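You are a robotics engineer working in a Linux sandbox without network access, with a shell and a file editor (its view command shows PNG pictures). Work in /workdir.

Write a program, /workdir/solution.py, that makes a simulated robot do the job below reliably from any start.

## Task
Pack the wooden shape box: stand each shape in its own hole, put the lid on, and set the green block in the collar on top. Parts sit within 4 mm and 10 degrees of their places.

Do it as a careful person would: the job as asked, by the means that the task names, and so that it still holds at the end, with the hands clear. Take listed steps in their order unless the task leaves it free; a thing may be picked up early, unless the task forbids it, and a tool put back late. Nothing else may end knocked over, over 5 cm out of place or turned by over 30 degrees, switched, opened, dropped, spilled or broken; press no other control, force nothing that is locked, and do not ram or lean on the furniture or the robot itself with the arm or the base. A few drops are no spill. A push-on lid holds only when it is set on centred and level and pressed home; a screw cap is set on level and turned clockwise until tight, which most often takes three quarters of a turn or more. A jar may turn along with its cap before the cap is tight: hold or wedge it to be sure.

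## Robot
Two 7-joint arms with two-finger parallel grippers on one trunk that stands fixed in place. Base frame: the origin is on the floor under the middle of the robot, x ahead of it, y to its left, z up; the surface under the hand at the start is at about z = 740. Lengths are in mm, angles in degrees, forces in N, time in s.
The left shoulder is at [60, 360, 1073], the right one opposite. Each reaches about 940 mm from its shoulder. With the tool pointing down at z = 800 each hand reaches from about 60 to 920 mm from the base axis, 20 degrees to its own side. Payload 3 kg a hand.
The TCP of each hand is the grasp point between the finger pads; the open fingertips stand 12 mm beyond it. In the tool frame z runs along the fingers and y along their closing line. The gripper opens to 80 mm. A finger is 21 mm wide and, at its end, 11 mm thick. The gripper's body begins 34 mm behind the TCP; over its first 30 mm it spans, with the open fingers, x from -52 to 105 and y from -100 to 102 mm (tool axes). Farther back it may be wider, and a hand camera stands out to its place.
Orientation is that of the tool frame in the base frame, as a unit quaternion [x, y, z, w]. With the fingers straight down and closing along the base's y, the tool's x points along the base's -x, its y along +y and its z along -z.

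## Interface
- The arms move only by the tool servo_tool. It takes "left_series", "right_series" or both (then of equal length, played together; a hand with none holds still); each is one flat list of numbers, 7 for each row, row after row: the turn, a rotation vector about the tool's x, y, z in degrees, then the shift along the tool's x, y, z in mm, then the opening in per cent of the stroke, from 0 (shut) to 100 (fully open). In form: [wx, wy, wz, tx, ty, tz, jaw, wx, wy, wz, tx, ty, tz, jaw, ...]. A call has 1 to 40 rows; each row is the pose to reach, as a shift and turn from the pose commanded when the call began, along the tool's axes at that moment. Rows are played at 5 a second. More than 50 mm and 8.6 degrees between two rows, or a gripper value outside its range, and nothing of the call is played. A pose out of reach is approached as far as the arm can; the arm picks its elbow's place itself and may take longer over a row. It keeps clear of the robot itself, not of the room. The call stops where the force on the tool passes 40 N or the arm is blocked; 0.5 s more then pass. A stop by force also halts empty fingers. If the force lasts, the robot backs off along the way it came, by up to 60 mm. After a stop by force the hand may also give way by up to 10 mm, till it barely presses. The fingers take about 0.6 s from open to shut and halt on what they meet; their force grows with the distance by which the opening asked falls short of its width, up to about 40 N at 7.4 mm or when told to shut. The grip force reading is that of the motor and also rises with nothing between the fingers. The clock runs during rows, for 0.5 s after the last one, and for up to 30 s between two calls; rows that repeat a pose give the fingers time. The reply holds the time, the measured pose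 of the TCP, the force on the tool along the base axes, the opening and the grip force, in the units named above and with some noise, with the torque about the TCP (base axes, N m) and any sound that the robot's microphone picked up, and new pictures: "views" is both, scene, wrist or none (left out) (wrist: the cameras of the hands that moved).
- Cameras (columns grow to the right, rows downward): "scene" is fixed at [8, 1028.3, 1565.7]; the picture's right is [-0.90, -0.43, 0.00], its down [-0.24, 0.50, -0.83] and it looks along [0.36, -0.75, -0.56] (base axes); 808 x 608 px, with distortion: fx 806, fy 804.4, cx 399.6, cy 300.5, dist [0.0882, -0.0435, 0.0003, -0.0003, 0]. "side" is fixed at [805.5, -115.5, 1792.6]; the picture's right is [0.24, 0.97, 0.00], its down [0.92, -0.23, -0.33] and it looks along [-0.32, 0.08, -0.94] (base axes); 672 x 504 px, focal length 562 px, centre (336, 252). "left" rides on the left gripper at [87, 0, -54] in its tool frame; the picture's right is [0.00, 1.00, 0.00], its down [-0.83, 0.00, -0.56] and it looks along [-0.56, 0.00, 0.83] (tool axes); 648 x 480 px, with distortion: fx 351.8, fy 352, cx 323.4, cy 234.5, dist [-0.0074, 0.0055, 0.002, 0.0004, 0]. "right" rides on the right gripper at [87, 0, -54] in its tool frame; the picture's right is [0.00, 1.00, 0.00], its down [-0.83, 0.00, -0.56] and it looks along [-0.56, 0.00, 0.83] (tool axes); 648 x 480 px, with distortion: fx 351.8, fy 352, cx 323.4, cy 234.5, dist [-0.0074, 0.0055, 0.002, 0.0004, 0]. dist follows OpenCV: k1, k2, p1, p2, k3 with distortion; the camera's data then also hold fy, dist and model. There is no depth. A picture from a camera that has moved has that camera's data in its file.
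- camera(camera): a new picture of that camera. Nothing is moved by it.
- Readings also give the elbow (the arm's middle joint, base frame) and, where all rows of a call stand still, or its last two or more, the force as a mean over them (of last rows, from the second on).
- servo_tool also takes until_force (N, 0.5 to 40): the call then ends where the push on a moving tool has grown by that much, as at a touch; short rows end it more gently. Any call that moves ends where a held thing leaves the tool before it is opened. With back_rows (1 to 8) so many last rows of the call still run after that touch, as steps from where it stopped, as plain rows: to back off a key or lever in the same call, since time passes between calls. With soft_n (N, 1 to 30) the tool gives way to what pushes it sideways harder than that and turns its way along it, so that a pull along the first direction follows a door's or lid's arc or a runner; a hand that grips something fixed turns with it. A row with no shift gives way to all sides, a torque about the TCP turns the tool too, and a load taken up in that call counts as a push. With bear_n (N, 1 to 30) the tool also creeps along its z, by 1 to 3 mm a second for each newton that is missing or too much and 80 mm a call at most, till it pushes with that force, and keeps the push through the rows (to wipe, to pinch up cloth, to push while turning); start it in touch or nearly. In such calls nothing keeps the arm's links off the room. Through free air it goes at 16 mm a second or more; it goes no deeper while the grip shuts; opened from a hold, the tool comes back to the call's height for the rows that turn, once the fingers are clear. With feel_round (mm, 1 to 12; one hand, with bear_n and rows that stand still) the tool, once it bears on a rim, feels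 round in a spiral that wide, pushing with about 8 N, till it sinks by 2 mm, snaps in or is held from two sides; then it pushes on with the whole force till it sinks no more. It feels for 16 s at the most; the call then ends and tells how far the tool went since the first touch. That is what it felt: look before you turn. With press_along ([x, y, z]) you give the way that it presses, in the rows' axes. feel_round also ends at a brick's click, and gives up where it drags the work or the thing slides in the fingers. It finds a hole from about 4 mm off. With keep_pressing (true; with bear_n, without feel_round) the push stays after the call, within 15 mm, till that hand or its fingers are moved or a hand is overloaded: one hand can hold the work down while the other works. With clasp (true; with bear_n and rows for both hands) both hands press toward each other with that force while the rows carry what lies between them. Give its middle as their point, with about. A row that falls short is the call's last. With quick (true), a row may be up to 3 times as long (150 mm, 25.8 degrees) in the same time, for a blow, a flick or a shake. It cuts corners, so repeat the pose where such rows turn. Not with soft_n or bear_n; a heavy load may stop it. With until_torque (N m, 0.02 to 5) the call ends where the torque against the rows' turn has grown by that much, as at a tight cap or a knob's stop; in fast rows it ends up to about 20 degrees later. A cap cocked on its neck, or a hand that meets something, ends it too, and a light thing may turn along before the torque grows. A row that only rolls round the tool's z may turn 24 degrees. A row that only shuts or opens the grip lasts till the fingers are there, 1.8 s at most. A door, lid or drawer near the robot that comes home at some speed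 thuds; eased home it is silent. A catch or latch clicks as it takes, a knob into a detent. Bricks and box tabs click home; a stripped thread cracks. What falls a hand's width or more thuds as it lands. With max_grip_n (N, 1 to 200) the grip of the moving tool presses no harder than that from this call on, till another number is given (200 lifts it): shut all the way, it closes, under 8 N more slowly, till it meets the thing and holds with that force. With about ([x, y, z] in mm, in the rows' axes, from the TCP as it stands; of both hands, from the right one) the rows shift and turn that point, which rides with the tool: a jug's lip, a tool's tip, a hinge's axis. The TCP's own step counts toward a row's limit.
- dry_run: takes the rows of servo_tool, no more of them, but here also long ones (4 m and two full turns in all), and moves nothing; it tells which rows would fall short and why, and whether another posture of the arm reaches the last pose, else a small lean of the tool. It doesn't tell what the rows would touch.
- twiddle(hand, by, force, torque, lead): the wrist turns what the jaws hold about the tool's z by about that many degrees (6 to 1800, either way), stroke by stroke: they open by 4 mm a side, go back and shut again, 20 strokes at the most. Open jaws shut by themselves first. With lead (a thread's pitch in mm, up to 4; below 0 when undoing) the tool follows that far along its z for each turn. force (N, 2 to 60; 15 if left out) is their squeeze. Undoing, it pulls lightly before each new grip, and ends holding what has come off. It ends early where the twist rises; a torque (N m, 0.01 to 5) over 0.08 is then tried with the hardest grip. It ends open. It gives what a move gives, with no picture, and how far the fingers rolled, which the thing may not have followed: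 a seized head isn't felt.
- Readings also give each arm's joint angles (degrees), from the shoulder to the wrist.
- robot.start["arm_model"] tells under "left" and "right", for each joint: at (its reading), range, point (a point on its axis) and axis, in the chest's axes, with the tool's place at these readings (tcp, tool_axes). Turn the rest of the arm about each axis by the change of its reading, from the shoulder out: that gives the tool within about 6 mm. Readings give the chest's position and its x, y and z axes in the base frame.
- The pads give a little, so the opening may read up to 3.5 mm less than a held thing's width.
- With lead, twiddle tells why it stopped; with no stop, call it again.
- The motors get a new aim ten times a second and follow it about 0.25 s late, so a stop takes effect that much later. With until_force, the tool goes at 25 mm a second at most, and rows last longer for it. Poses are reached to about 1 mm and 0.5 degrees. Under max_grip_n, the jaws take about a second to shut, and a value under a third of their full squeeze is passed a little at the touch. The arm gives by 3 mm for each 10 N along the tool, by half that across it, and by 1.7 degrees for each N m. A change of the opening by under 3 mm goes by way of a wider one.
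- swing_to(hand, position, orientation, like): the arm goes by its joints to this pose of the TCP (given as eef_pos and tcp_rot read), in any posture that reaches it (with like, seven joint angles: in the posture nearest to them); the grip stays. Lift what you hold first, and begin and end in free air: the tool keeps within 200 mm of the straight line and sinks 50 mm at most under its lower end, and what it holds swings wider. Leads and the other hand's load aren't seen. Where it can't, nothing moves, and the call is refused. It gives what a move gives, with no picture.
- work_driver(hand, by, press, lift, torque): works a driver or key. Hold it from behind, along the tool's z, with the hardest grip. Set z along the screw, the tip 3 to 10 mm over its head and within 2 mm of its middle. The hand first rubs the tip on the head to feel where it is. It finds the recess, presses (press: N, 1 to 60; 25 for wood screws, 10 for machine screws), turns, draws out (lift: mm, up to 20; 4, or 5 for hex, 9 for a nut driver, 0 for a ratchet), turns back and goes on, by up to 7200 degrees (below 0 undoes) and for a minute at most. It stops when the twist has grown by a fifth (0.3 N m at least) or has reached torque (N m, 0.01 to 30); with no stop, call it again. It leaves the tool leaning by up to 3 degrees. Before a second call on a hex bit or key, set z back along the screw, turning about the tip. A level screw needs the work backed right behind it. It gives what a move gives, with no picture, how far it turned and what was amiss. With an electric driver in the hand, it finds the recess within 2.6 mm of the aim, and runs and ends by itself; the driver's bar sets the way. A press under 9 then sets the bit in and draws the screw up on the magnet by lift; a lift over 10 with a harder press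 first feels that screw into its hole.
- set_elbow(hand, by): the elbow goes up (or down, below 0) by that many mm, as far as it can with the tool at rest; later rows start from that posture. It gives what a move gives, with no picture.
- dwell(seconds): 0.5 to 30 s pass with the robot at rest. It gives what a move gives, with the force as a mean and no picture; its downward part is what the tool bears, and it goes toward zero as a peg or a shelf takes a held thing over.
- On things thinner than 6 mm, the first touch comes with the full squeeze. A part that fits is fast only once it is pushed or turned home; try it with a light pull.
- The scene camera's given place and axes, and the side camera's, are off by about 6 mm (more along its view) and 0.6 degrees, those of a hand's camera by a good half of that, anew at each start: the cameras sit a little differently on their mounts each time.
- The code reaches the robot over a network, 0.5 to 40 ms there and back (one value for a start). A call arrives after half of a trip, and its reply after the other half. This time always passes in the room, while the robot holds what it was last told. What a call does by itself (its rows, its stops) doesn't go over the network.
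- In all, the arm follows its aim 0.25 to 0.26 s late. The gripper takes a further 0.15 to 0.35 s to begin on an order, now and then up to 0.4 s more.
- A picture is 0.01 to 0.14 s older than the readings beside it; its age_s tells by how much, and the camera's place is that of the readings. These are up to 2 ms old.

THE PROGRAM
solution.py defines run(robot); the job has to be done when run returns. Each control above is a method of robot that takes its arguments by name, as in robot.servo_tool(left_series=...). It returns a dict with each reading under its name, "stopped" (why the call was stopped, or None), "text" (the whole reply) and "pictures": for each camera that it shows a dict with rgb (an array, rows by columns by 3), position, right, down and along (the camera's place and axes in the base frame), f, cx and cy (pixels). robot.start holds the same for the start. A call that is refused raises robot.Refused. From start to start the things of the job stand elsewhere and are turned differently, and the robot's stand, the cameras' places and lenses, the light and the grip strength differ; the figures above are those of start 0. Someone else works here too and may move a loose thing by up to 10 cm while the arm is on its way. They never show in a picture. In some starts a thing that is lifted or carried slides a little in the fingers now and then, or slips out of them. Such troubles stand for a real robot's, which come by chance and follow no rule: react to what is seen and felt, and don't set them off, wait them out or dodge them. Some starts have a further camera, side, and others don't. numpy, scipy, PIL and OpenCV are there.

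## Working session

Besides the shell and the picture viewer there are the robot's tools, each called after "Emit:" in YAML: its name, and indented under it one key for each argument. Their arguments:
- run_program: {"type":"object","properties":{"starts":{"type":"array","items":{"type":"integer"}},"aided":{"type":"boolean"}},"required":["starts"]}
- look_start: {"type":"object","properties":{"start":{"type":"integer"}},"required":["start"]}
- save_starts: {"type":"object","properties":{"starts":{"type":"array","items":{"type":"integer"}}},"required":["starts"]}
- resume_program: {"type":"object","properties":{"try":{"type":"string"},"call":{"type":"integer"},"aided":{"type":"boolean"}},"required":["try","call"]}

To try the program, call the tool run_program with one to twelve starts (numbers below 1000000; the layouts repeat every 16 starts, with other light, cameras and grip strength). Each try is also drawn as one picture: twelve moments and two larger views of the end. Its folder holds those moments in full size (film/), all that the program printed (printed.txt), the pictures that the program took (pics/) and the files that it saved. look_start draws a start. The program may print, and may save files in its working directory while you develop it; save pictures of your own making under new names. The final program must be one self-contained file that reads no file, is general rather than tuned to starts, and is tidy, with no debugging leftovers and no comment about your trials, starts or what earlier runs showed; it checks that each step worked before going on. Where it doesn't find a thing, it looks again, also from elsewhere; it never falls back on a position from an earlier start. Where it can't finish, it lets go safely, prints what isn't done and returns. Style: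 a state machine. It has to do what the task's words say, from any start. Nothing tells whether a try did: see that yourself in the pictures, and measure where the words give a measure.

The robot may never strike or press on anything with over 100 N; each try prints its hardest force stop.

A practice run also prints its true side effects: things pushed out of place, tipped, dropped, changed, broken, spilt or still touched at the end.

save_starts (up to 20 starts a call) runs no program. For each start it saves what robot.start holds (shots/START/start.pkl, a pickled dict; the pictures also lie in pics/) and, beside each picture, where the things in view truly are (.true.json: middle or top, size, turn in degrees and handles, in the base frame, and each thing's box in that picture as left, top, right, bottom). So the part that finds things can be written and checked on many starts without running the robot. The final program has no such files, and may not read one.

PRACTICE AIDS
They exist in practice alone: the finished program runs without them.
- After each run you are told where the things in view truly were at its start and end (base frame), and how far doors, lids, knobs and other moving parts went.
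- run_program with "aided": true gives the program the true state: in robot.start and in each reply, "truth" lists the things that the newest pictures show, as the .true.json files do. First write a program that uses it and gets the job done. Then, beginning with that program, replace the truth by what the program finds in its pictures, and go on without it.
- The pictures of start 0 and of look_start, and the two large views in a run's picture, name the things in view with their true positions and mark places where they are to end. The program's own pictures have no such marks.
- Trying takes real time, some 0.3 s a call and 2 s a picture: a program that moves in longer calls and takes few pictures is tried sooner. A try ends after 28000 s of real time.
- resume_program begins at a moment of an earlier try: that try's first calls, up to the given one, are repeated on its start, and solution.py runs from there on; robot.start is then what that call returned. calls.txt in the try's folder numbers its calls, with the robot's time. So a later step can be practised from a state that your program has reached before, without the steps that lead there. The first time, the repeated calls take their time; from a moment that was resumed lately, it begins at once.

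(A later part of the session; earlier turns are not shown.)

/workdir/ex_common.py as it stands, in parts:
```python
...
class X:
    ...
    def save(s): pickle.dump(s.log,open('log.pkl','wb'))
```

Emit:
run_program:
  starts: [138,139,140,141,142,143,144,145,146,147]
  aided: false

```text
start 138: the program ran to its end; ended at 498 s after 208 calls; force stops 0; side effects: none; picture: runs/023_start138/film.png
truly, at the start (base frame, mm): square shape middle [736.0, 39.0, 760.0], turned -116.0 degrees; oval shape middle [520.0, 4.0, 760.0], turned 43.0 degrees; hexagon shape middle [618.0, -162.0, 760.0], turned -38.0 degrees; rectangle shape middle [403.0, 10.0, 760.0], turned -124.0 degrees; diamond shape middle [873.0, -17.0, 760.0], turned 37.0 degrees; star shape middle [311.0, -57.0, 760.0], turned -120.0 degrees; parallelogram shape middle [634.0, -39.0, 760.0], turned 179.0 degrees; clover shape middle [723.0, -256.0, 760.0], turned 130.0 degrees; shape box lid middle [459.0, 491.0, 772.0], turned -113.0 degrees; top block middle [805.0, -96.0, 760.0], turned -63.0 degrees; shape box middle [595.0, 175.0, 764.0], turned -90.0 degrees; battery pack middle [710.0, -330.0, 749.0], turned -84.0 degrees; shape set leaflet middle [902.0, 246.0, 873.0], turned -92.0 degrees; face plate middle [565.0, -415.0, 748.0], turned -89.0 degrees; rumble motor middle [695.0, -405.0, 751.0], turned -90.0 degrees; tennis ball middle [837.0, -278.0, 777.0], turned 86.0 degrees
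truly, at the end (base frame, mm): square shape middle [532.0, 240.0, 790.0], turned -70.0 degrees; oval shape middle [531.0, 176.0, 790.0], turned -3.0 degrees; hexagon shape middle [530.0, 111.0, 790.0], turned 90.0 degrees; rectangle shape middle [595.0, 240.0, 790.0], turned -90.0 degrees; diamond shape middle [595.0, 111.0, 790.0], turned 180.0 degrees; star shape middle [661.0, 239.0, 790.0], turned -90.0 degrees; parallelogram shape middle [659.0, 175.0, 790.0], turned 91.0 degrees; clover shape middle [660.0, 111.0, 790.0], turned -135.0 degrees; shape box lid middle [596.0, 174.0, 802.0], turned 180.0 degrees; top block middle [595.0, 175.0, 840.0], turned 1.0 degrees; face plate middle [565.0, -415.0, 748.0], turned -89.0 degrees; rumble motor middle [695.0, -460.0, 751.0], turned -90.0 degrees; console case middle [598.0, -715.0, 761.0], turned -90.0 degrees; joystick module middle [700.0, -520.0, 758.0], turned -78.0 degrees; rumble motor middle [695.0, -405.0, 751.0], turned -90.0 degrees
The box is packed.

start 139: the program ran to its end; ended at 447 s after 180 calls; force stops 0; side effects: none; picture: runs/023_start139/film.png
truly, at the start (base frame, mm): square shape middle [756.0, -5.0, 760.0], turned 11.0 degrees; oval shape middle [752.0, -103.0, 760.0], turned 163.0 degrees; hexagon shape middle [532.0, -174.0, 760.0], turned 72.0 degrees; rectangle shape middle [349.0, -112.0, 760.0], turned 14.0 degrees; diamond shape middle [657.0, -141.0, 760.0], turned -8.0 degrees; star shape middle [472.0, -247.0, 760.0], turned -31.0 degrees; parallelogram shape middle [489.0, -372.0, 760.0], turned 79.0 degrees; clover shape middle [550.0, -338.0, 760.0], turned 100.0 degrees; shape box lid middle [576.0, 327.0, 772.0], turned 135.0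 degrees; top block middle [611.0, -225.0, 760.0], turned -27.0 degrees; shape box middle [595.0, 25.0, 764.0], turned -90.0 degrees; face plate middle [565.0, -565.0, 748.0], turned -89.0 degrees; battery pack middle [710.0, -480.0, 749.0], turned -84.0 degrees; tennis ball middle [804.0, -440.0, 777.0], turned 71.0 degrees; rumble motor middle [695.0, -555.0, 751.0], turned -90.0 degrees; odds dish middle [804.0, -440.0, 753.0], turned 71.0 degrees
truly, at the end (base frame, mm): oval shape middle [530.0, 26.0, 790.0], turned 179.0 degrees; hexagon shape middle [531.0, -38.0, 790.0], turned 89.0 degrees; rectangle shape middle [595.0, 90.0, 790.0], turned 90.0 degrees; diamond shape middle [596.0, -39.0, 790.0], turned 0.0 degrees; star shape middle [660.0, 87.0, 790.0], turned -162.0 degrees; parallelogram shape middle [659.0, 24.0, 790.0], turned -89.0 degrees; clover shape middle [659.0, -39.0, 790.0], turned 43.0 degrees; shape box lid middle [595.0, 25.0, 802.0], turned 1.0 degrees; top block middle [595.0, 24.0, 840.0], turned 135.0 degrees; face plate middle [565.0, -565.0, 748.0], turned -89.0 degrees; folded orange shorts middle [444.0, 761.0, 762.0], turned -89.0 degrees; folded orange shorts middle [449.0, 770.0, 747.0], turned -91.0 degrees; rumble motor middle [695.0, -555.0, 751.0], turned -90.0 degrees; battery pack middle [710.0, -480.0, 749.0], turned -84.0 degrees; rumble motor middle [695.0, -610.0, 751.0], turned -90.0 degrees
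The box is packed.

start 140: the program ran to its end; ended at 487 s after 197 calls; force stops 0; side effects: none; picture: runs/023_start140/film.png
truly, at the start (base frame, mm): square shape middle [622.0, -131.0, 760.0], turned 148.0 degrees; oval shape middle [388.0, -273.0, 760.0], turned 33.0 degrees; hexagon shape middle [685.0, -392.0, 760.0], turned 116.0 degrees; rectangle shape middle [534.0, -216.0, 760.0], turned -96.0 degrees; diamond shape middle [614.0, -203.0, 760.0], turned 71.0 degrees; star shape middle [617.0, -274.0, 760.0], turned -27.0 degrees; parallelogram shape middle [735.0, -144.0, 760.0], turned -70.0 degrees; clover shape middle [566.0, -128.0, 760.0], turned -5.0 degrees; shape box lid middle [577.0, 341.0, 772.0], turned 70.0 degrees; top block middle [692.0, -293.0, 760.0], turned -147.0 degrees; shape box middle [595.0, 25.0, 764.0], turned -90.0 degrees; shape set leaflet middle [902.0, 156.0, 873.0], turned -90.0 degrees; battery pack middle [710.0, -480.0, 749.0], turned -84.0 degrees; face plate middle [565.0, -565.0, 748.0], turned -89.0 degrees; rumble motor middle [695.0, -555.0, 751.0], turned -90.0 degrees; tennis ball middle [865.0, -280.0, 777.0], turned 50.0 degrees
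truly, at the end (base frame, mm): square shape middle [532.0, 88.0, 790.0], turned 109.0 degrees; oval shape middle [530.0, 25.0, 790.0], turned 0.0 degrees; hexagon shape middle [530.0, -41.0, 790.0], turned -91.0 degrees; rectangle shape middle [594.0, 88.0, 790.0], turned -90.0 degrees; diamond shape middle [594.0, -41.0, 790.0], turned 1.0 degrees; star shape middle [660.0, 90.0, 790.0], turned -18.0 degrees; parallelogram shape middle [658.0, 24.0, 790.0], turned -89.0 degrees; clover shape middle [659.0, -41.0, 790.0], turned -45.0 degrees; shape box lid middle [596.0, 23.0, 802.0], turned 89.0 degrees; top block middle [596.0, 22.0, 840.0], turned -136.0 degrees; face plate middle [565.0, -565.0, 748.0], turned -89.0 degrees; rumble motor middle [695.0, -555.0, 751.0], turned -90.0 degrees; battery pack middle [710.0, -480.0, 749.0], turned -84.0 degrees; rumble motor middle [695.0, -610.0, 751.0], turned -90.0 degrees
Trouble: stopped in row 14 (right hand): the held thing left the tool; the commanded pose is now the measured one
The green block slipped out of the fingers.
The box is packed.

start 141: the program ran to its end; ended at 428 s after 180 calls; force stops 0; side effects: none; picture: runs/023_start141/film.png
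truly, at the start (base frame, mm): square shape middle [802.0, 257.0, 760.0], turned -68.0 degrees; oval shape middle [795.0, 184.0, 760.0], turned 126.0 degrees; hexagon shape middle [709.0, -191.0, 760.0], turned -100.0 degrees; rectangle shape middle [593.0, 71.0, 760.0], turned 155.0 degrees; diamond shape middle [428.0, 35.0, 760.0], turned -76.0 degrees; star shape middle [540.0, -48.0, 760.0], turned -157.0 degrees; parallelogram shape middle [473.0, -103.0, 760.0], turned -36.0 degrees; clover shape middle [668.0, 25.0, 760.0], turned -141.0 degrees; shape box lid middle [673.0, 542.0, 772.0], turned 90.0 degrees; top block middle [579.0, -136.0, 760.0], turned 58.0 degrees; shape box middle [645.0, 225.0, 764.0], turned -90.0 degrees; battery pack middle [760.0, -280.0, 749.0], turned -84.0 degrees; face plate middle [615.0, -365.0, 748.0], turned -89.0 degrees; rumble motor middle [745.0, -355.0, 751.0], turned -90.0 degrees; tennis ball middle [894.0, -234.0, 777.0], turned 66.0 degrees; shape set leaflet middle [938.0, 342.0, 873.0], turned -89.0 degrees
truly, at the end (base frame, mm): square shape middle [580.0, 289.0, 790.0], turned -71.0 degrees; oval shape middle [580.0, 224.0, 790.0], turned -1.0 degrees; hexagon shape middle [581.0, 160.0, 790.0], turned 28.0 degrees; rectangle shape middle [644.0, 287.0, 790.0], turned 90.0 degrees; diamond shape middle [644.0, 160.0, 790.0], turned 0.0 degrees; star shape middle [707.0, 286.0, 790.0], turned 126.0 degrees; parallelogram shape middle [708.0, 224.0, 790.0], turned 89.0 degrees; clover shape middle [708.0, 159.0, 790.0], turned -135.0 degrees; shape box lid middle [645.0, 224.0, 802.0], turned 0.0 degrees; top block middle [644.0, 225.0, 840.0], turned 135.0 degrees; face plate middle [615.0, -365.0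, 748.0], turned -89.0 degrees; console case middle [648.0, -665.0, 761.0], turned -90.0 degrees
The box is packed.

start 142: the program ran to its end; ended at 575 s after 237 calls; force stops 0; side effects: none; picture: runs/023_start142/film.png
truly, at the start (base frame, mm): square shape middle [688.0, 25.0, 760.0], turned -142.0 degrees; oval shape middle [531.0, -90.0, 760.0], turned 77.0 degrees; hexagon shape middle [446.0, -58.0, 760.0], turned -112.0 degrees; rectangle shape middle [664.0, -228.0, 760.0], turned -109.0 degrees; diamond shape middle [420.0, 51.0, 760.0], turned 69.0 degrees; star shape middle [484.0, 28.0, 760.0], turned -92.0 degrees; parallelogram shape middle [751.0, -14.0, 760.0], turned 62.0 degrees; clover shape middle [659.0, -86.0, 760.0], turned -115.0 degrees; shape box lid middle [407.0, 467.0, 772.0], turned 124.0 degrees; top block middle [755.0, -122.0, 760.0], turned -23.0 degrees; tennis ball middle [863.0, -187.0, 777.0], turned 85.0 degrees; battery pack middle [710.0, -330.0, 749.0], turned -84.0 degrees; odds dish middle [863.0, -187.0, 753.0], turned 85.0 degrees; shape box middle [595.0, 175.0, 764.0], turned -90.0 degrees; rumble motor middle [695.0, -405.0, 751.0], turned -90.0 degrees; brass thumb nut middle [750.0, -405.0, 748.0], turned -90.0 degrees
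truly, at the end (base frame, mm): square shape middle [530.0, 240.0, 790.0], turned 109.0 degrees; oval shape middle [531.0, 176.0, 790.0], turned 180.0 degrees; hexagon shape middle [530.0, 111.0, 790.0], turned -30.0 degrees; rectangle shape middle [595.0, 239.0, 790.0], turned -90.0 degrees; diamond shape middle [595.0, 111.0, 790.0], turned -1.0 degrees; star shape middle [656.0, 238.0, 790.0], turned 126.0 degrees; parallelogram shape middle [659.0, 175.0, 790.0], turned 92.0 degrees; clover shape middle [658.0, 111.0, 790.0], turned -44.0 degrees; shape box lid middle [594.0, 175.0, 802.0], turned 0.0 degrees; top block middle [593.0, 175.0, 840.0], turned -45.0 degrees; face plate middle [565.0, -415.0, 748.0], turned -89.0 degrees; console case middle [598.0, -715.0, 761.0], turned -90.0 degrees; rumble motor middle [695.0, -460.0, 751.0], turned -90.0 degrees; joystick module middle [700.0, -520.0, 758.0], turned -78.0 degrees; rumble motor middle [695.0, -405.0, 751.0], turned -90.0 degrees
Trouble: stopped in row 17 (right hand): the held thing left the tool; the commanded pose is now the measured one
The square slipped out of the fingers.
Trouble: stopped in row 13 (left hand): the held thing left the tool; the commanded pose is now the measured one
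The lid slipped out of the fingers.
The box is packed.

start 143: the program ran to its end; ended at 546 s after 216 calls; force stops 0; side effects: none; picture: runs/023_start143/film.png
truly, at the start (base frame, mm): square shape middle [759.0, -158.0, 760.0], turned 27.0 degrees; oval shape middle [563.0, -29.0, 760.0], turned 129.0 degrees; hexagon shape middle [487.0, 37.0, 760.0], turned 108.0 degrees; rectangle shape middle [460.0, 170.0, 760.0], turned -110.0 degrees; diamond shape middle [730.0, -26.0, 760.0], turned -39.0 degrees; star shape middle [519.0, -281.0, 760.0], turned -126.0 degrees; parallelogram shape middle [557.0, -138.0, 760.0], turned 42.0 degrees; clover shape middle [647.0, -103.0, 760.0], turned 17.0 degrees; shape box lid middle [698.0, 399.0, 772.0], turned 89.0 degrees; top block middle [851.0, -85.0, 760.0], turned -89.0 degrees; battery pack middle [760.0, -380.0, 749.0], turned -84.0 degrees; shape box middle [645.0, 125.0, 764.0], turned -90.0 degrees; face plate middle [615.0, -465.0, 748.0], turned -89.0 degrees; rumble motor middle [745.0, -455.0, 751.0], turned -90.0 degrees; brass thumb nut middle [800.0, -455.0, 748.0], turned -90.0 degrees; tennis ball middle [913.0, -331.0, 777.0], turned 90.0 degrees
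truly, at the end (base frame, mm): square shape middle [582.0, 190.0, 790.0], turned 20.0 degrees; oval shape middle [581.0, 125.0, 790.0], turned 0.0 degrees; hexagon shape middle [580.0, 61.0, 790.0], turned 90.0 degrees; rectangle shape middle [645.0, 190.0, 790.0], turned -90.0 degrees; diamond shape middle [645.0, 62.0, 790.0], turned 2.0 degrees; star shape middle [709.0, 187.0, 790.0], turned -162.0 degrees; parallelogram shape middle [708.0, 126.0, 790.0], turned 89.0 degrees; clover shape middle [709.0, 61.0, 790.0], turned -44.0 degrees; shape box lid middle [645.0, 125.0, 802.0], turned 90.0 degrees; top block middle [645.0, 125.0, 840.0], turned -136.0 degrees; face plate middle [615.0, -465.0, 748.0], turned -89.0 degrees
Trouble: stopped in row 15 (right hand): the held thing left the tool; the commanded pose is now the measured one
The oval slipped out of the fingers.
The box is packed.

start 144: the program ran to its end; ended at 509 s after 215 calls; force stops 0; side effects: none; picture: runs/023_start144/film.png
truly, at the start (base frame, mm): square shape middle [697.0, -255.0, 760.0], turned -159.0 degrees; oval shape middle [557.0, -177.0, 760.0], turned 165.0 degrees; hexagon shape middle [357.0, -228.0, 760.0], turned -118.0 degrees; rectangle shape middle [619.0, -369.0, 760.0], turned 118.0 degrees; diamond shape middle [452.0, -127.0, 760.0], turned 143.0 degrees; star shape middle [720.0, -335.0, 760.0], turned 172.0 degrees; parallelogram shape middle [746.0, -131.0, 760.0], turned -62.0 degrees; clover shape middle [414.0, 21.0, 760.0], turned -5.0 degrees; shape box lid middle [552.0, 275.0, 772.0], turned -106.0 degrees; top block middle [497.0, -249.0, 760.0], turned -58.0 degrees; shape box middle [595.0, 25.0, 764.0],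 turned -90.0 degrees; shape set leaflet middle [902.0, -52.0, 873.0], turned -94.0 degrees; face plate middle [565.0, -565.0, 748.0], turned -89.0 degrees; battery pack middle [710.0, -480.0, 749.0], turned -84.0 degrees; tennis ball middle [798.0, -440.0, 777.0], turned 78.0 degrees
truly, at the end (base frame, mm): square shape middle [531.0, 90.0, 790.0], turned -160.0 degrees; oval shape middle [531.0, 24.0, 790.0], turned -179.0 degrees; hexagon shape middle [531.0, -38.0, 790.0], turned 150.0 degrees; rectangle shape middle [595.0, 88.0, 790.0], turned -90.0 degrees; diamond shape middle [595.0, -40.0, 790.0], turned 0.0 degrees; star shape middle [657.0, 89.0, 790.0], turned 53.0 degrees; parallelogram shape middle [660.0, 26.0, 790.0], turned -91.0 degrees; clover shape middle [658.0, -39.0, 790.0], turned 45.0 degrees; shape box lid middle [596.0, 26.0, 802.0], turned -180.0 degrees; top block middle [596.0, 26.0, 840.0], turned 137.0 degrees; face plate middle [565.0, -565.0, 748.0], turned -89.0 degrees; rumble motor middle [695.0, -555.0, 751.0], turned -90.0 degrees; battery pack middle [710.0, -480.0, 749.0], turned -84.0 degrees; rumble motor middle [695.0, -610.0, 751.0], turned -90.0 degrees
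Trouble: stopped in row 9 (left hand): the held thing left the tool; the commanded pose is now the measured one
The hexagon slipped out of the fingers.
Trouble: stopped in row 8 (left hand): the held thing left the tool; the commanded pose is now the measured one
The lid slipped out of the fingers.
The box is packed.

start 145: the program ran to its end; ended at 471 s after 190 calls; force stops 0; side effects: none; picture: runs/023_start145/film.png
truly, at the start (base frame, mm): square shape middle [369.0, -191.0, 760.0], turned 112.0 degrees; oval shape middle [622.0, 26.0, 760.0], turned -177.0 degrees; hexagon shape middle [624.0, -192.0, 760.0], turned -46.0 degrees; rectangle shape middle [673.0, -7.0, 760.0], turned 178.0 degrees; diamond shape middle [542.0, -179.0, 760.0], turned 6.0 degrees; star shape middle [799.0, -65.0, 760.0], turned 127.0 degrees; parallelogram shape middle [721.0, -92.0, 760.0], turned 157.0 degrees; clover shape middle [775.0, -250.0, 760.0], turned -62.0 degrees; shape box lid middle [506.0, 477.0, 772.0], turned 133.0 degrees; top block middle [564.0, -8.0, 760.0], turned -20.0 degrees; shape box middle [595.0, 175.0, 764.0], turned -90.0 degrees; shape set leaflet middle [879.0, 239.0, 873.0], turned -95.0 degrees; battery pack middle [710.0, -330.0, 749.0], turned -84.0 degrees; face plate middle [565.0, -415.0, 748.0], turned -89.0 degrees; rumble motor middle [695.0, -405.0, 751.0], turned -90.0 degrees; brass thumb nut middle [750.0, -405.0, 748.0], turned -90.0 degrees
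truly, at the end (base frame, mm): square shape middle [531.0, 238.0, 790.0], turned 110.0 degrees; oval shape middle [532.0, 175.0, 790.0], turned -180.0 degrees; hexagon shape middle [531.0, 110.0, 790.0], turned -30.0 degrees; rectangle shape middle [595.0, 239.0, 790.0], turned -90.0 degrees; diamond shape middle [595.0, 112.0, 790.0], turned -179.0 degrees; star shape middle [658.0, 238.0, 790.0], turned 124.0 degrees; parallelogram shape middle [659.0, 174.0, 790.0], turned 90.0 degrees; clover shape middle [658.0, 110.0, 790.0], turned -45.0 degrees; shape box lid middle [595.0, 176.0, 802.0], turned 0.0 degrees; top block middle [596.0, 176.0, 840.0], turned -89.0 degrees; face plate middle [565.0, -415.0, 748.0], turned -89.0 degrees; rumble motor middle [695.0, -460.0, 751.0], turned -90.0 degrees; console case middle [598.0, -715.0, 761.0], turned -90.0 degrees; joystick module middle [700.0, -520.0, 758.0], turned -78.0 degrees; rumble motor middle [695.0, -405.0, 751.0], turned -90.0 degrees
The box is packed.

start 146: the program ran to its end; ended at 459 s after 192 calls; force stops 0; side effects: none; picture: runs/023_start146/film.png
truly, at the start (base frame, mm): square shape middle [508.0, -149.0, 760.0], turned 94.0 degrees; oval shape middle [397.0, 170.0, 760.0], turned 146.0 degrees; hexagon shape middle [730.0, -139.0, 760.0], turned 6.0 degrees; rectangle shape middle [753.0, 115.0, 760.0], turned -112.0 degrees; diamond shape middle [653.0, -78.0, 760.0], turned -41.0 degrees; star shape middle [436.0, 4.0, 760.0], turned -99.0 degrees; parallelogram shape middle [540.0, -64.0, 760.0], turned -151.0 degrees; clover shape middle [331.0, -148.0, 760.0], turned -75.0 degrees; shape box lid middle [589.0, 473.0, 772.0], turned 61.0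 degrees; top block middle [674.0, 8.0, 760.0], turned -74.0 degrees; shape box middle [595.0, 175.0, 764.0], turned -90.0 degrees; face plate middle [565.0, -415.0, 748.0], turned -89.0 degrees; battery pack middle [710.0, -330.0, 749.0], turned -84.0 degrees
truly, at the end (base frame, mm): square shape middle [530.0, 239.0, 790.0], turned -70.0 degrees; oval shape middle [531.0, 176.0, 790.0], turned 180.0 degrees; hexagon shape middle [531.0, 111.0, 790.0], turned 31.0 degrees; rectangle shape middle [595.0, 238.0, 790.0], turned -90.0 degrees; diamond shape middle [595.0, 111.0, 790.0], turned -180.0 degrees; star shape middle [661.0, 239.0, 790.0], turned -90.0 degrees; parallelogram shape middle [658.0, 175.0, 790.0], turned 90.0 degrees; clover shape middle [659.0, 111.0, 790.0], turned -135.0 degrees; shape box lid middle [595.0, 175.0, 802.0], turned 0.0 degrees; top block middle [595.0, 175.0, 840.0], turned 0.0 degrees; face plate middle [565.0, -415.0, 748.0], turned -89.0 degrees; console case middle [598.0, -715.0, 761.0], turned -90.0 degrees; rumble motor middle [695.0, -460.0, 751.0], turned -90.0 degrees; joystick module middle [700.0, -520.0, 758.0], turned -78.0 degrees; rumble motor middle [695.0, -405.0, 751.0], turned -90.0 degrees
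The box is packed.

start 147: the program ran to its end; ended at 465 s after 195 calls; force stops 0; side effects: none; picture: runs/023_start147/film.png
truly, at the start (base frame, mm): square shape middle [450.0, 108.0, 760.0], turned -146.0 degrees; oval shape middle [563.0, 23.0, 760.0], turned -155.0 degrees; hexagon shape middle [740.0, -28.0, 760.0], turned 85.0 degrees; rectangle shape middle [751.0, 127.0, 760.0], turned 31.0 degrees; diamond shape middle [645.0, -3.0, 760.0], turned 126.0 degrees; star shape middle [479.0, -63.0, 760.0], turned -118.0 degrees; parallelogram shape middle [430.0, -141.0, 760.0], turned 7.0 degrees; clover shape middle [420.0, -204.0, 760.0], turned -71.0 degrees; shape box lid middle [582.0, 442.0, 772.0], turned -170.0 degrees; top block middle [671.0, -211.0, 760.0], turned 69.0 degrees; shape box middle [595.0, 175.0, 764.0], turned -90.0 degrees; battery pack middle [710.0, -330.0, 749.0], turned -84.0 degrees; tennis ball middle [812.0, -288.0, 777.0], turned 98.0 degrees; face plate middle [565.0, -415.0, 748.0], turned -89.0 degrees; rumble motor middle [695.0, -405.0, 751.0], turned -90.0 degrees; odds dish middle [812.0, -288.0, 753.0], turned 98.0 degrees
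truly, at the end (base frame, mm): square shape middle [532.0, 239.0, 790.0], turned 20.0 degrees; oval shape middle [530.0, 175.0, 790.0], turned 179.0 degrees; hexagon shape middle [531.0, 110.0, 790.0], turned -150.0 degrees; rectangle shape middle [596.0, 239.0, 790.0], turned -90.0 degrees; diamond shape middle [595.0, 112.0, 790.0], turned -178.0 degrees; star shape middle [658.0, 237.0, 790.0], turned 126.0 degrees; parallelogram shape middle [659.0, 176.0, 790.0], turned 89.0 degrees; clover shape middle [658.0, 111.0, 790.0], turned -44.0 degrees; shape box lid middle [596.0, 174.0, 802.0], turned -180.0 degrees; top block middle [597.0, 174.0, 840.0], turned -90.0 degrees; face plate middle [565.0, -415.0, 748.0], turned -89.0 degrees; rumble motor middle [695.0, -460.0, 751.0], turned -90.0 degrees; console case middle [598.0, -715.0, 761.0], turned -90.0 degrees; joystick module middle [700.0, -520.0, 758.0], turned -78.0 degrees; rumble motor middle [695.0, -405.0, 751.0], turned -90.0 degrees
The box is packed.
```

```bash
cd /workdir && ls runs/023_start139/pics/*.png | tail -14 | xargs -n1 basename | tr '\n' ' '; python3 - <<'E'
import glob,numpy as np
from PIL import Image
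fs=sorted(glob.glob('/workdir/runs/023_start139/pics/*.png'))
ims=[np.array(Image.open(f))[...,:3] for f in (fs[-15],fs[-14],fs[-1])]
Image.fromarray(np.hstack(ims)).save('/workdir/v/a.png')
E
```

```text
180_left.png 182_left.png 184_left.png 187_left.png 189_left.png 190_left.png 195_left.png 199_right.png 200_right.png 204_right.png 206_right.png 207_right.png 211_right.png 213_right.png 
```

View /workdir/v/a.png

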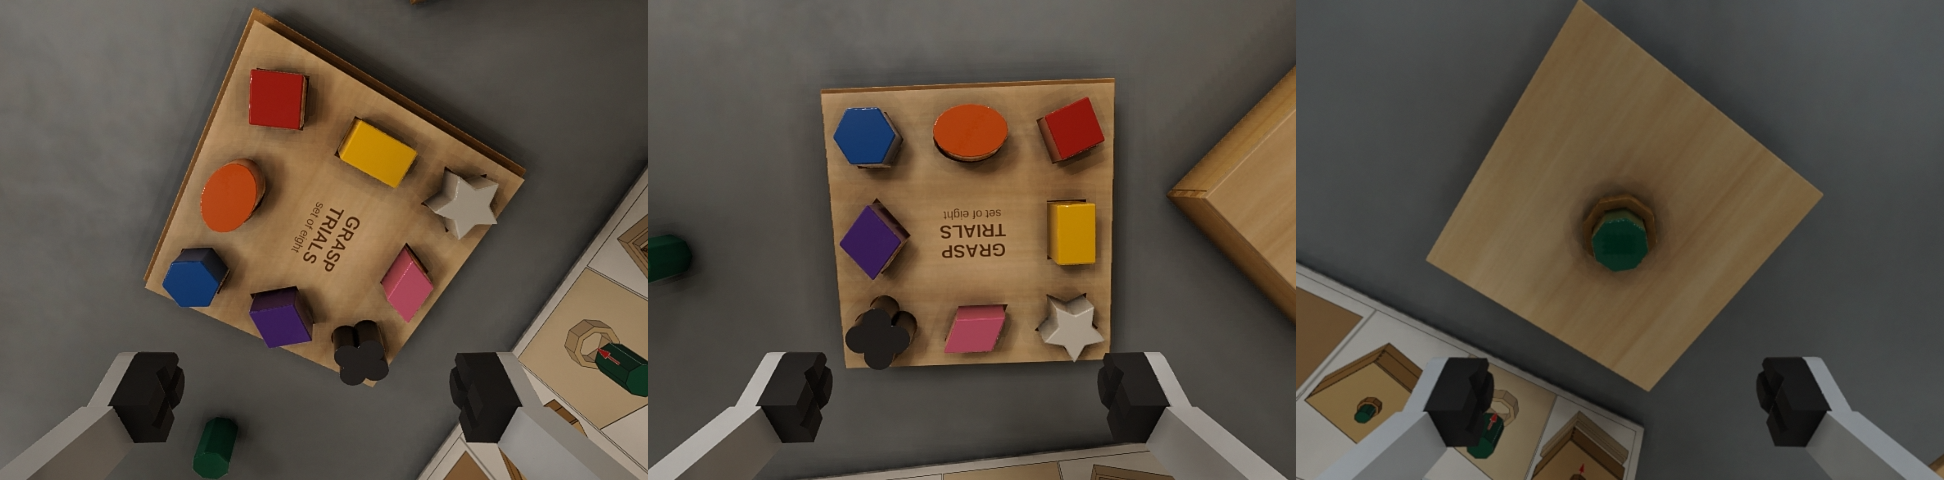

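View /workdir/runs/023_start142/film.png

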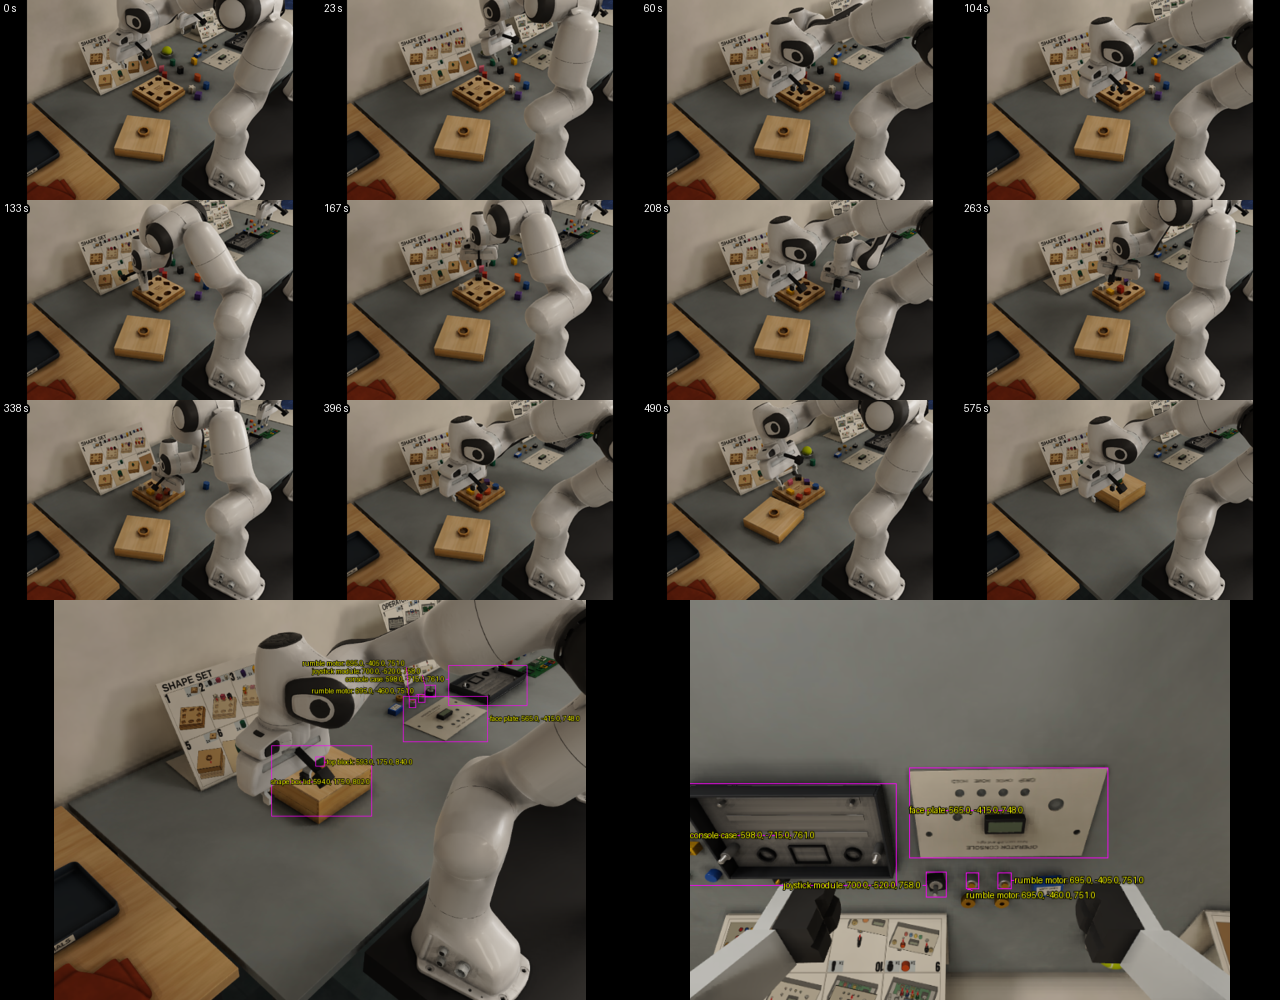

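Emit:
run_program:
  starts: [148,149,150,151,152,153]
  aided: false

```text
start 148: the program ran to its end; ended at 454 s after 187 calls; force stops 0; side effects: none; picture: runs/024_start148/film.png
truly, at the start (base frame, mm): square shape middle [494.0, -125.0, 760.0], turned -104.0 degrees; oval shape middle [578.0, -46.0, 760.0], turned 36.0 degrees; hexagon shape middle [392.0, -37.0, 760.0], turned -53.0 degrees; rectangle shape middle [678.0, 16.0, 760.0], turned -161.0 degrees; diamond shape middle [401.0, -240.0, 760.0], turned 102.0 degrees; star shape middle [772.0, -99.0, 760.0], turned -44.0 degrees; parallelogram shape middle [655.0, -117.0, 760.0], turned -170.0 degrees; clover shape middle [500.0, -11.0, 760.0], turned -124.0 degrees; shape box lid middle [452.0, 459.0, 772.0], turned 167.0 degrees; top block middle [687.0, -232.0, 760.0], turned 66.0 degrees; shape box middle [595.0, 175.0, 764.0], turned -90.0 degrees; battery pack middle [710.0, -330.0, 749.0], turned -84.0 degrees; face plate middle [565.0, -415.0, 748.0], turned -89.0 degrees; rumble motor middle [695.0, -405.0, 751.0], turned -90.0 degrees; brass thumb nut middle [750.0, -405.0, 748.0], turned -90.0 degrees; rumble motor middle [695.0, -460.0, 751.0], turned -90.0 degrees
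truly, at the end (base frame, mm): square shape middle [531.0, 240.0, 790.0], turned 21.0 degrees; oval shape middle [531.0, 175.0, 790.0], turned -1.0 degrees; hexagon shape middle [530.0, 110.0, 790.0], turned -89.0 degrees; rectangle shape middle [595.0, 239.0, 790.0], turned -90.0 degrees; diamond shape middle [595.0, 110.0, 790.0], turned 1.0 degrees; star shape middle [661.0, 239.0, 790.0], turned -90.0 degrees; parallelogram shape middle [658.0, 174.0, 790.0], turned 91.0 degrees; clover shape middle [658.0, 111.0, 790.0], turned -45.0 degrees; shape box lid middle [595.0, 176.0, 802.0], turned 0.0 degrees; top block middle [594.0, 176.0, 840.0], turned -136.0 degrees; face plate middle [565.0, -415.0, 748.0], turned -89.0 degrees; rumble motor middle [695.0, -460.0, 751.0], turned -90.0 degrees; console case middle [598.0, -715.0, 761.0], turned -90.0 degrees; rumble motor middle [695.0, -405.0, 751.0], turned -90.0 degrees; joystick module middle [700.0, -520.0, 758.0], turned -78.0 degrees
The box is packed.

start 149: the program ran to its end; ended at 460 s after 190 calls; force stops 0; side effects: none; picture: runs/024_start149/film.png
truly, at the start (base frame, mm): square shape middle [763.0, -146.0, 760.0], turned 136.0 degrees; oval shape middle [694.0, -318.0, 760.0], turned -45.0 degrees; hexagon shape middle [663.0, -241.0, 760.0], turned -37.0 degrees; rectangle shape middle [704.0, -130.0, 760.0], turned -28.0 degrees; diamond shape middle [533.0, -94.0, 760.0], turned -19.0 degrees; star shape middle [770.0, -243.0, 760.0], turned 126.0 degrees; parallelogram shape middle [805.0, 35.0, 760.0], turned 27.0 degrees; clover shape middle [574.0, -190.0, 760.0], turned -159.0 degrees; shape box lid middle [608.0, 393.0, 772.0], turned 31.0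 degrees; top block middle [529.0, -300.0, 760.0], turned -23.0 degrees; shape box middle [645.0, 75.0, 764.0], turned -90.0 degrees; battery pack middle [760.0, -430.0, 749.0], turned -84.0 degrees; face plate middle [615.0, -515.0, 748.0], turned -89.0 degrees; rumble motor middle [745.0, -505.0, 751.0], turned -90.0 degrees; tennis ball middle [963.0, -326.0, 777.0], turned 114.0 degrees; brass thumb nut middle [800.0, -505.0, 748.0], turned -90.0 degrees
truly, at the end (base frame, mm): square shape middle [581.0, 140.0, 790.0], turned 110.0 degrees; oval shape middle [580.0, 76.0, 790.0], turned -1.0 degrees; hexagon shape middle [580.0, 11.0, 790.0], turned -91.0 degrees; rectangle shape middle [646.0, 140.0, 790.0], turned 90.0 degrees; diamond shape middle [646.0, 11.0, 790.0], turned 0.0 degrees; star shape middle [707.0, 140.0, 790.0], turned 54.0 degrees; parallelogram shape middle [710.0, 75.0, 790.0], turned -90.0 degrees; clover shape middle [709.0, 11.0, 790.0], turned -136.0 degrees; shape box lid middle [644.0, 75.0, 802.0], turned -90.0 degrees; top block middle [644.0, 75.0, 840.0], turned -2.0 degrees; face plate middle [615.0, -515.0, 748.0], turned -89.0 degrees
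The box is packed.

start 150: the program ran to its end; ended at 426 s after 174 calls; force stops 0; side effects: none; picture: runs/024_start150/film.png
truly, at the start (base frame, mm): square shape middle [700.0, -279.0, 760.0], turned -146.0 degrees; oval shape middle [592.0, -203.0, 760.0], turned 63.0 degrees; hexagon shape middle [485.0, -225.0, 760.0], turned -169.0 degrees; rectangle shape middle [606.0, -315.0, 760.0], turned -38.0 degrees; diamond shape middle [691.0, -149.0, 760.0], turned 69.0 degrees; star shape middle [464.0, -386.0, 760.0], turned -107.0 degrees; parallelogram shape middle [777.0, -369.0, 760.0], turned -136.0 degrees; clover shape middle [404.0, 45.0, 760.0], turned -117.0 degrees; shape box lid middle [574.0, 331.0, 772.0], turned 137.0 degrees; top block middle [347.0, -164.0, 760.0], turned 18.0 degrees; shape box middle [595.0, 25.0, 764.0], turned -90.0 degrees; shape set leaflet middle [841.0, 84.0, 873.0], turned -92.0 degrees; battery pack middle [710.0, -480.0, 749.0], turned -84.0 degrees; face plate middle [565.0, -565.0, 748.0], turned -89.0 degrees; rumble motor middle [695.0, -555.0, 751.0], turned -90.0 degrees; tennis ball middle [887.0, -317.0, 777.0], turned 89.0 degrees
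truly, at the end (base frame, mm): square shape middle [531.0, 90.0, 790.0], turned 110.0 degrees; oval shape middle [531.0, 26.0, 790.0], turned 180.0 degrees; hexagon shape middle [532.0, -38.0, 790.0], turned -91.0 degrees; rectangle shape middle [595.0, 89.0, 790.0], turned 90.0 degrees; diamond shape middle [595.0, -39.0, 790.0], turned 180.0 degrees; star shape middle [656.0, 88.0, 790.0], turned 126.0 degrees; parallelogram shape middle [659.0, 24.0, 790.0], turned -89.0 degrees; clover shape middle [659.0, -40.0, 790.0], turned -135.0 degrees; shape box lid middle [596.0, 25.0, 802.0], turned 0.0 degrees; top block middle [595.0, 25.0, 840.0], turned 135.0 degrees; face plate middle [565.0, -565.0, 748.0], turned -89.0 degrees; folded orange shorts middle [444.0, 761.0, 762.0], turned -89.0 degrees; folded orange shorts middle [449.0, 770.0, 747.0], turned -91.0 degrees; rumble motor middle [695.0, -555.0, 751.0], turned -90.0 degrees; battery pack middle [710.0, -480.0, 749.0], turned -84.0 degrees; rumble motor middle [695.0, -610.0, 751.0], turned -90.0 degrees
The box is packed.

start 151: the program ran to its end; ended at 469 s after 194 calls; force stops 0; side effects: none; picture: runs/024_start151/film.png
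truly, at the start (base frame, mm): square shape middle [658.0, -276.0, 760.0], turned -101.0 degrees; oval shape middle [529.0, -71.0, 760.0], turned -77.0 degrees; hexagon shape middle [427.0, -117.0, 760.0], turned -144.0 degrees; rectangle shape middle [779.0, -127.0, 760.0], turned -147.0 degrees; diamond shape middle [408.0, 49.0, 760.0], turned 55.0 degrees; star shape middle [702.0, -191.0, 760.0], turned 69.0 degrees; parallelogram shape middle [620.0, -140.0, 760.0], turned -62.0 degrees; clover shape middle [635.0, -61.0, 760.0], turned 61.0 degrees; shape box lid middle [556.0, 389.0, 772.0], turned 70.0 degrees; top block middle [493.0, -264.0, 760.0], turned 123.0 degrees; shape box middle [595.0, 125.0, 764.0], turned -90.0 degrees; tennis ball middle [804.0, -298.0, 777.0], turned 83.0 degrees; battery pack middle [710.0, -380.0, 749.0], turned -84.0 degrees; odds dish middle [804.0, -298.0, 753.0], turned 83.0 degrees; face plate middle [565.0, -465.0, 748.0], turned -89.0 degrees; rumble motor middle [695.0, -455.0, 751.0], turned -90.0 degrees
truly, at the end (base frame, mm): square shape middle [529.0, 190.0, 790.0], turned 110.0 degrees; oval shape middle [529.0, 128.0, 790.0], turned 0.0 degrees; hexagon shape middle [527.0, 62.0, 790.0], turned 149.0 degrees; rectangle shape middle [592.0, 189.0, 790.0], turned -90.0 degrees; diamond shape middle [594.0, 62.0, 790.0], turned -1.0 degrees; star shape middle [656.0, 192.0, 790.0], turned -18.0 degrees; parallelogram shape middle [656.0, 126.0, 790.0], turned -91.0 degrees; clover shape middle [657.0, 62.0, 790.0], turned -134.0 degrees; shape box lid middle [593.0, 125.0, 802.0], turned 0.0 degrees; top block middle [593.0, 124.0, 840.0], turned -135.0 degrees; face plate middle [565.0, -465.0,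 748.0], turned -89.0 degrees; rumble motor middle [695.0, -455.0, 751.0], turned -90.0 degrees; rumble motor middle [695.0, -510.0, 751.0], turned -90.0 degrees; joystick module middle [700.0, -570.0, 758.0], turned -78.0 degrees; battery pack middle [710.0, -380.0, 749.0], turned -84.0 degrees
The box is packed.

start 152: the program ran to its end; ended at 457 s after 199 calls; force stops 0; side effects: none; picture: runs/024_start152/film.png
truly, at the start (base frame, mm): square shape middle [451.0, -259.0, 760.0], turned -101.0 degrees; oval shape middle [398.0, 108.0, 760.0], turned 70.0 degrees; hexagon shape middle [653.0, -120.0, 760.0], turned 120.0 degrees; rectangle shape middle [669.0, -269.0, 760.0], turned -176.0 degrees; diamond shape middle [616.0, -282.0, 760.0], turned 94.0 degrees; star shape middle [736.0, -230.0, 760.0], turned 148.0 degrees; parallelogram shape middle [500.0, -265.0, 760.0], turned 91.0 degrees; clover shape middle [540.0, -94.0, 760.0], turned -34.0 degrees; shape box lid middle [464.0, 361.0, 772.0], turned -146.0 degrees; top block middle [623.0, -194.0, 760.0], turned -129.0 degrees; shape box middle [595.0, 75.0, 764.0], turned -90.0 degrees; battery pack middle [710.0, -430.0, 749.0], turned -84.0 degrees; face plate middle [565.0, -515.0, 748.0], turned -89.0 degrees; rumble motor middle [695.0, -505.0, 751.0], turned -90.0 degrees; shape set leaflet middle [899.0, 33.0, 873.0], turned -94.0 degrees; tennis ball middle [839.0, -331.0, 777.0], turned 113.0 degrees
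truly, at the end (base frame, mm): square shape middle [531.0, 140.0, 790.0], turned -160.0 degrees; oval shape middle [531.0, 75.0, 790.0], turned 0.0 degrees; hexagon shape middle [531.0, 11.0, 790.0], turned 30.0 degrees; rectangle shape middle [596.0, 140.0, 790.0], turned -90.0 degrees; diamond shape middle [595.0, 11.0, 790.0], turned 179.0 degrees; parallelogram shape middle [658.0, 75.0, 790.0], turned 89.0 degrees; clover shape middle [659.0, 11.0, 790.0], turned 45.0 degrees; shape box lid middle [596.0, 74.0, 802.0], turned -180.0 degrees; top block middle [595.0, 74.0, 840.0], turned -134.0 degrees; face plate middle [565.0, -515.0, 748.0], turned -89.0 degrees; rumble motor middle [695.0, -505.0, 751.0], turned -90.0 degrees; rumble motor middle [695.0, -560.0, 751.0], turned -90.0 degrees; battery pack middle [710.0, -430.0, 749.0], turned -84.0 degrees; joystick module middle [700.0, -620.0, 758.0], turned -78.0 degrees
Trouble: stopped in row 10 (right hand): the held thing left the tool; the commanded pose is now the measured one
The parallelogram slipped out of the fingers.
The box is packed.

start 153: the program ran to its end; ended at 431 s after 182 calls; force stops 0; side effects: none; picture: runs/024_start153/film.png
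truly, at the start (base frame, mm): square shape middle [486.0, -222.0, 760.0], turned -174.0 degrees; oval shape middle [449.0, -35.0, 760.0], turned -83.0 degrees; hexagon shape middle [631.0, -246.0, 760.0], turned -148.0 degrees; rectangle shape middle [695.0, -36.0, 760.0], turned -130.0 degrees; diamond shape middle [610.0, -173.0, 760.0], turned 102.0 degrees; star shape middle [769.0, -195.0, 760.0], turned 82.0 degrees; parallelogram shape middle [409.0, -102.0, 760.0], turned 150.0 degrees; clover shape middle [599.0, -71.0, 760.0], turned 133.0 degrees; shape box lid middle [468.0, 401.0, 772.0], turned -118.0 degrees; top block middle [305.0, -21.0, 760.0], turned -159.0 degrees; shape box middle [595.0, 125.0, 764.0], turned -90.0 degrees; shape set leaflet middle [913.0, 184.0, 873.0], turned -91.0 degrees; battery pack middle [710.0, -380.0, 749.0], turned -84.0 degrees; face plate middle [565.0, -465.0, 748.0], turned -89.0 degrees; rumble motor middle [695.0, -455.0, 751.0], turned -90.0 degrees; tennis ball middle [826.0, -345.0, 777.0], turned 52.0 degrees
truly, at the end (base frame, mm): square shape middle [531.0, 190.0, 790.0], turned 20.0 degrees; oval shape middle [530.0, 124.0, 790.0], turned -179.0 degrees; hexagon shape middle [532.0, 61.0, 790.0], turned -91.0 degrees; rectangle shape middle [595.0, 189.0, 790.0], turned 90.0 degrees; diamond shape middle [595.0, 62.0, 790.0], turned -180.0 degrees; star shape middle [658.0, 191.0, 790.0], turned 54.0 degrees; parallelogram shape middle [659.0, 125.0, 790.0], turned -91.0 degrees; clover shape middle [660.0, 61.0, 790.0], turned 135.0 degrees; shape box lid middle [595.0, 125.0, 802.0], turned 90.0 degrees; top block middle [594.0, 125.0, 840.0], turned 180.0 degrees; face plate middle [565.0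, -465.0, 748.0], turned -89.0 degrees; rumble motor middle [695.0, -455.0, 751.0], turned -90.0 degrees; rumble motor middle [695.0, -510.0, 751.0], turned -90.0 degrees; joystick module middle [700.0, -570.0, 758.0], turned -78.0 degrees; battery pack middle [710.0, -380.0, 749.0], turned -84.0 degrees
The box is packed.
```

```bash
cd /workdir && python3 - <<'E'
import glob,numpy as np
from PIL import Image
rows=[]
for r in ('152','151'):
    fs=sorted(glob.glob(f'/workdir/runs/024_start{r}/pics/*.png'))
    rows.append(np.hstack([np.array(Image.open(f))[...,:3] for f in (fs[-15],fs[-14],fs[-1])]))
Image.fromarray(np.vstack(rows)).save('/workdir/v/a.png')
holes=np.array([(-64,64),(-64,0),(-64,-64),(0,64),(0,-64),(64,64),(64,0),(64,-64),(0,0),(0,0)])+(595,125)
end=np.array([(529,190),(529,128),(527,62),(592,189),(594,62),(656-.6,192-1.9),(656,126),(657,62),(593,125),(593,124)])
d=end-holes; print('151: common shift',d[:8].mean(0).round(1),'largest residual',np.linalg.norm(d-d[:8].mean(0),axis=1).max().round(1))
E
md5sum solution.py; grep -c slipped runs/02[34]*/printed.txt | grep -v ':0'
```

```text
151: common shift [-2.6  1.1] largest residual 2.2
e5b727f6740d5eb462641dcf9847df0d  solution.py
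runs/023_start140/printed.txt:1
runs/023_start142/printed.txt:2
runs/023_start143/printed.txt:1
runs/023_start144/printed.txt:2
runs/024_start152/printed.txt:1
```

View /workdir/v/a.png

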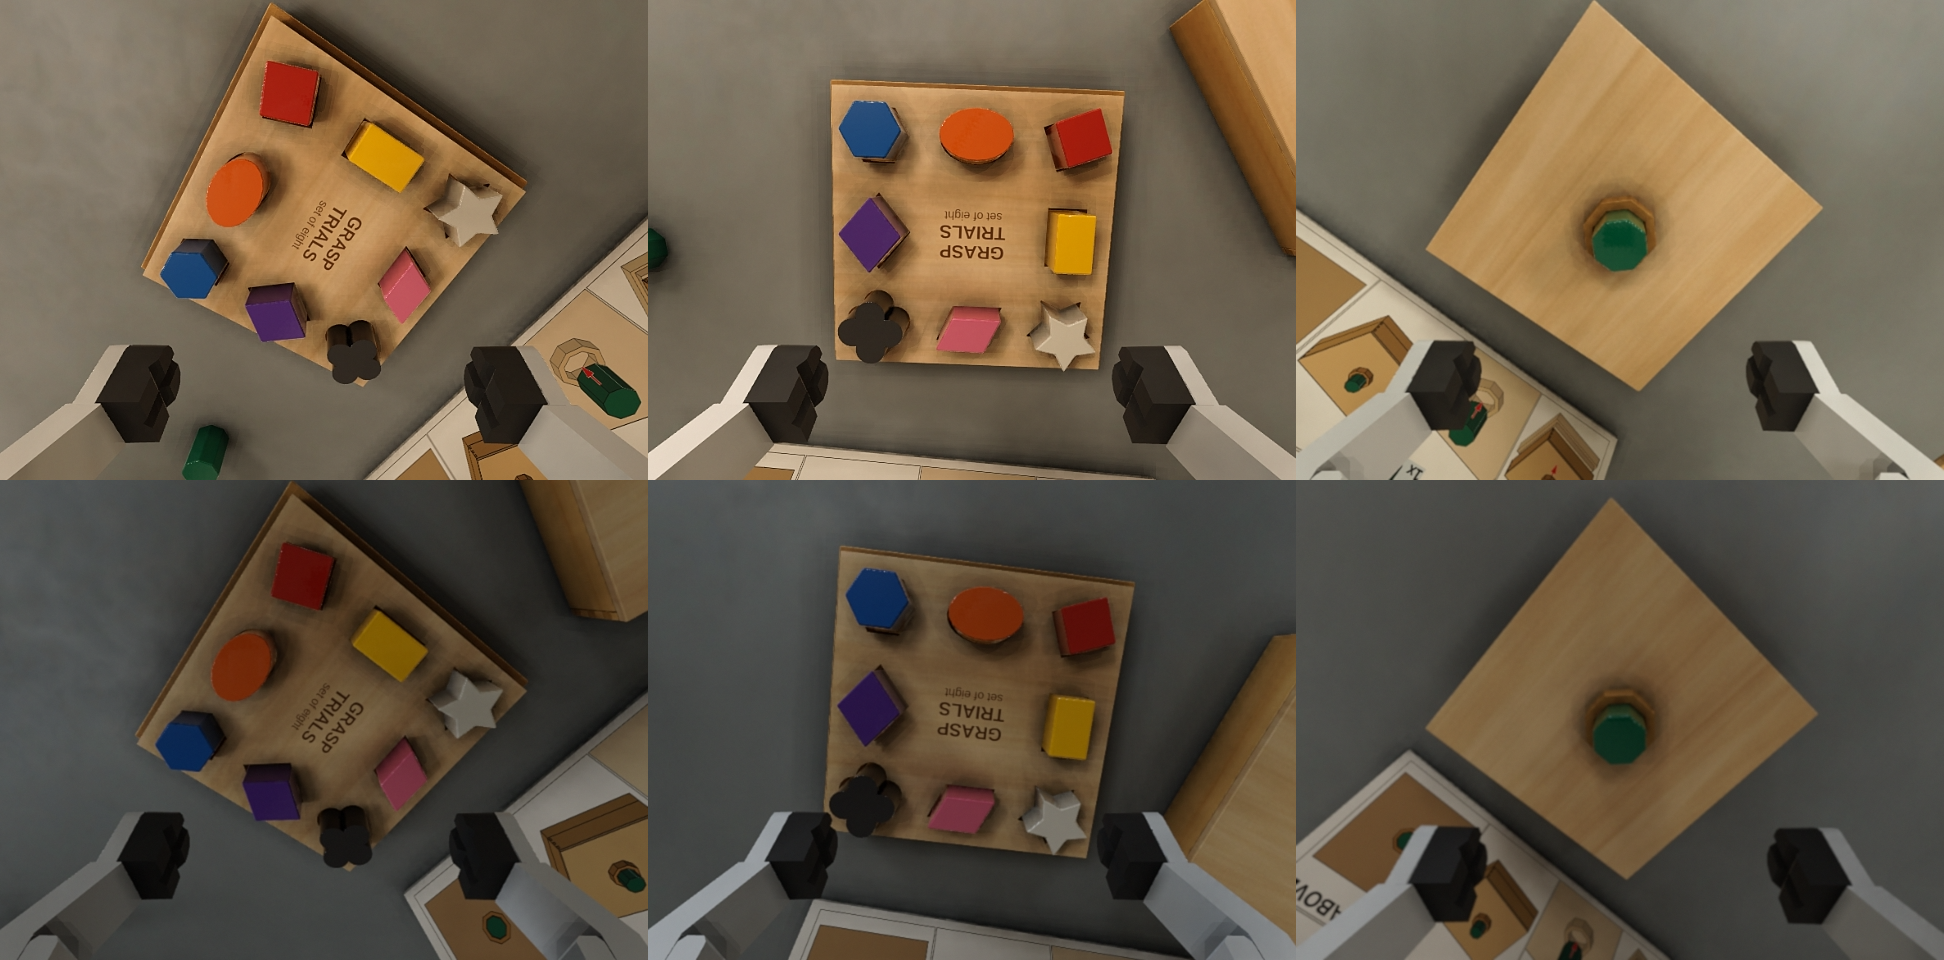

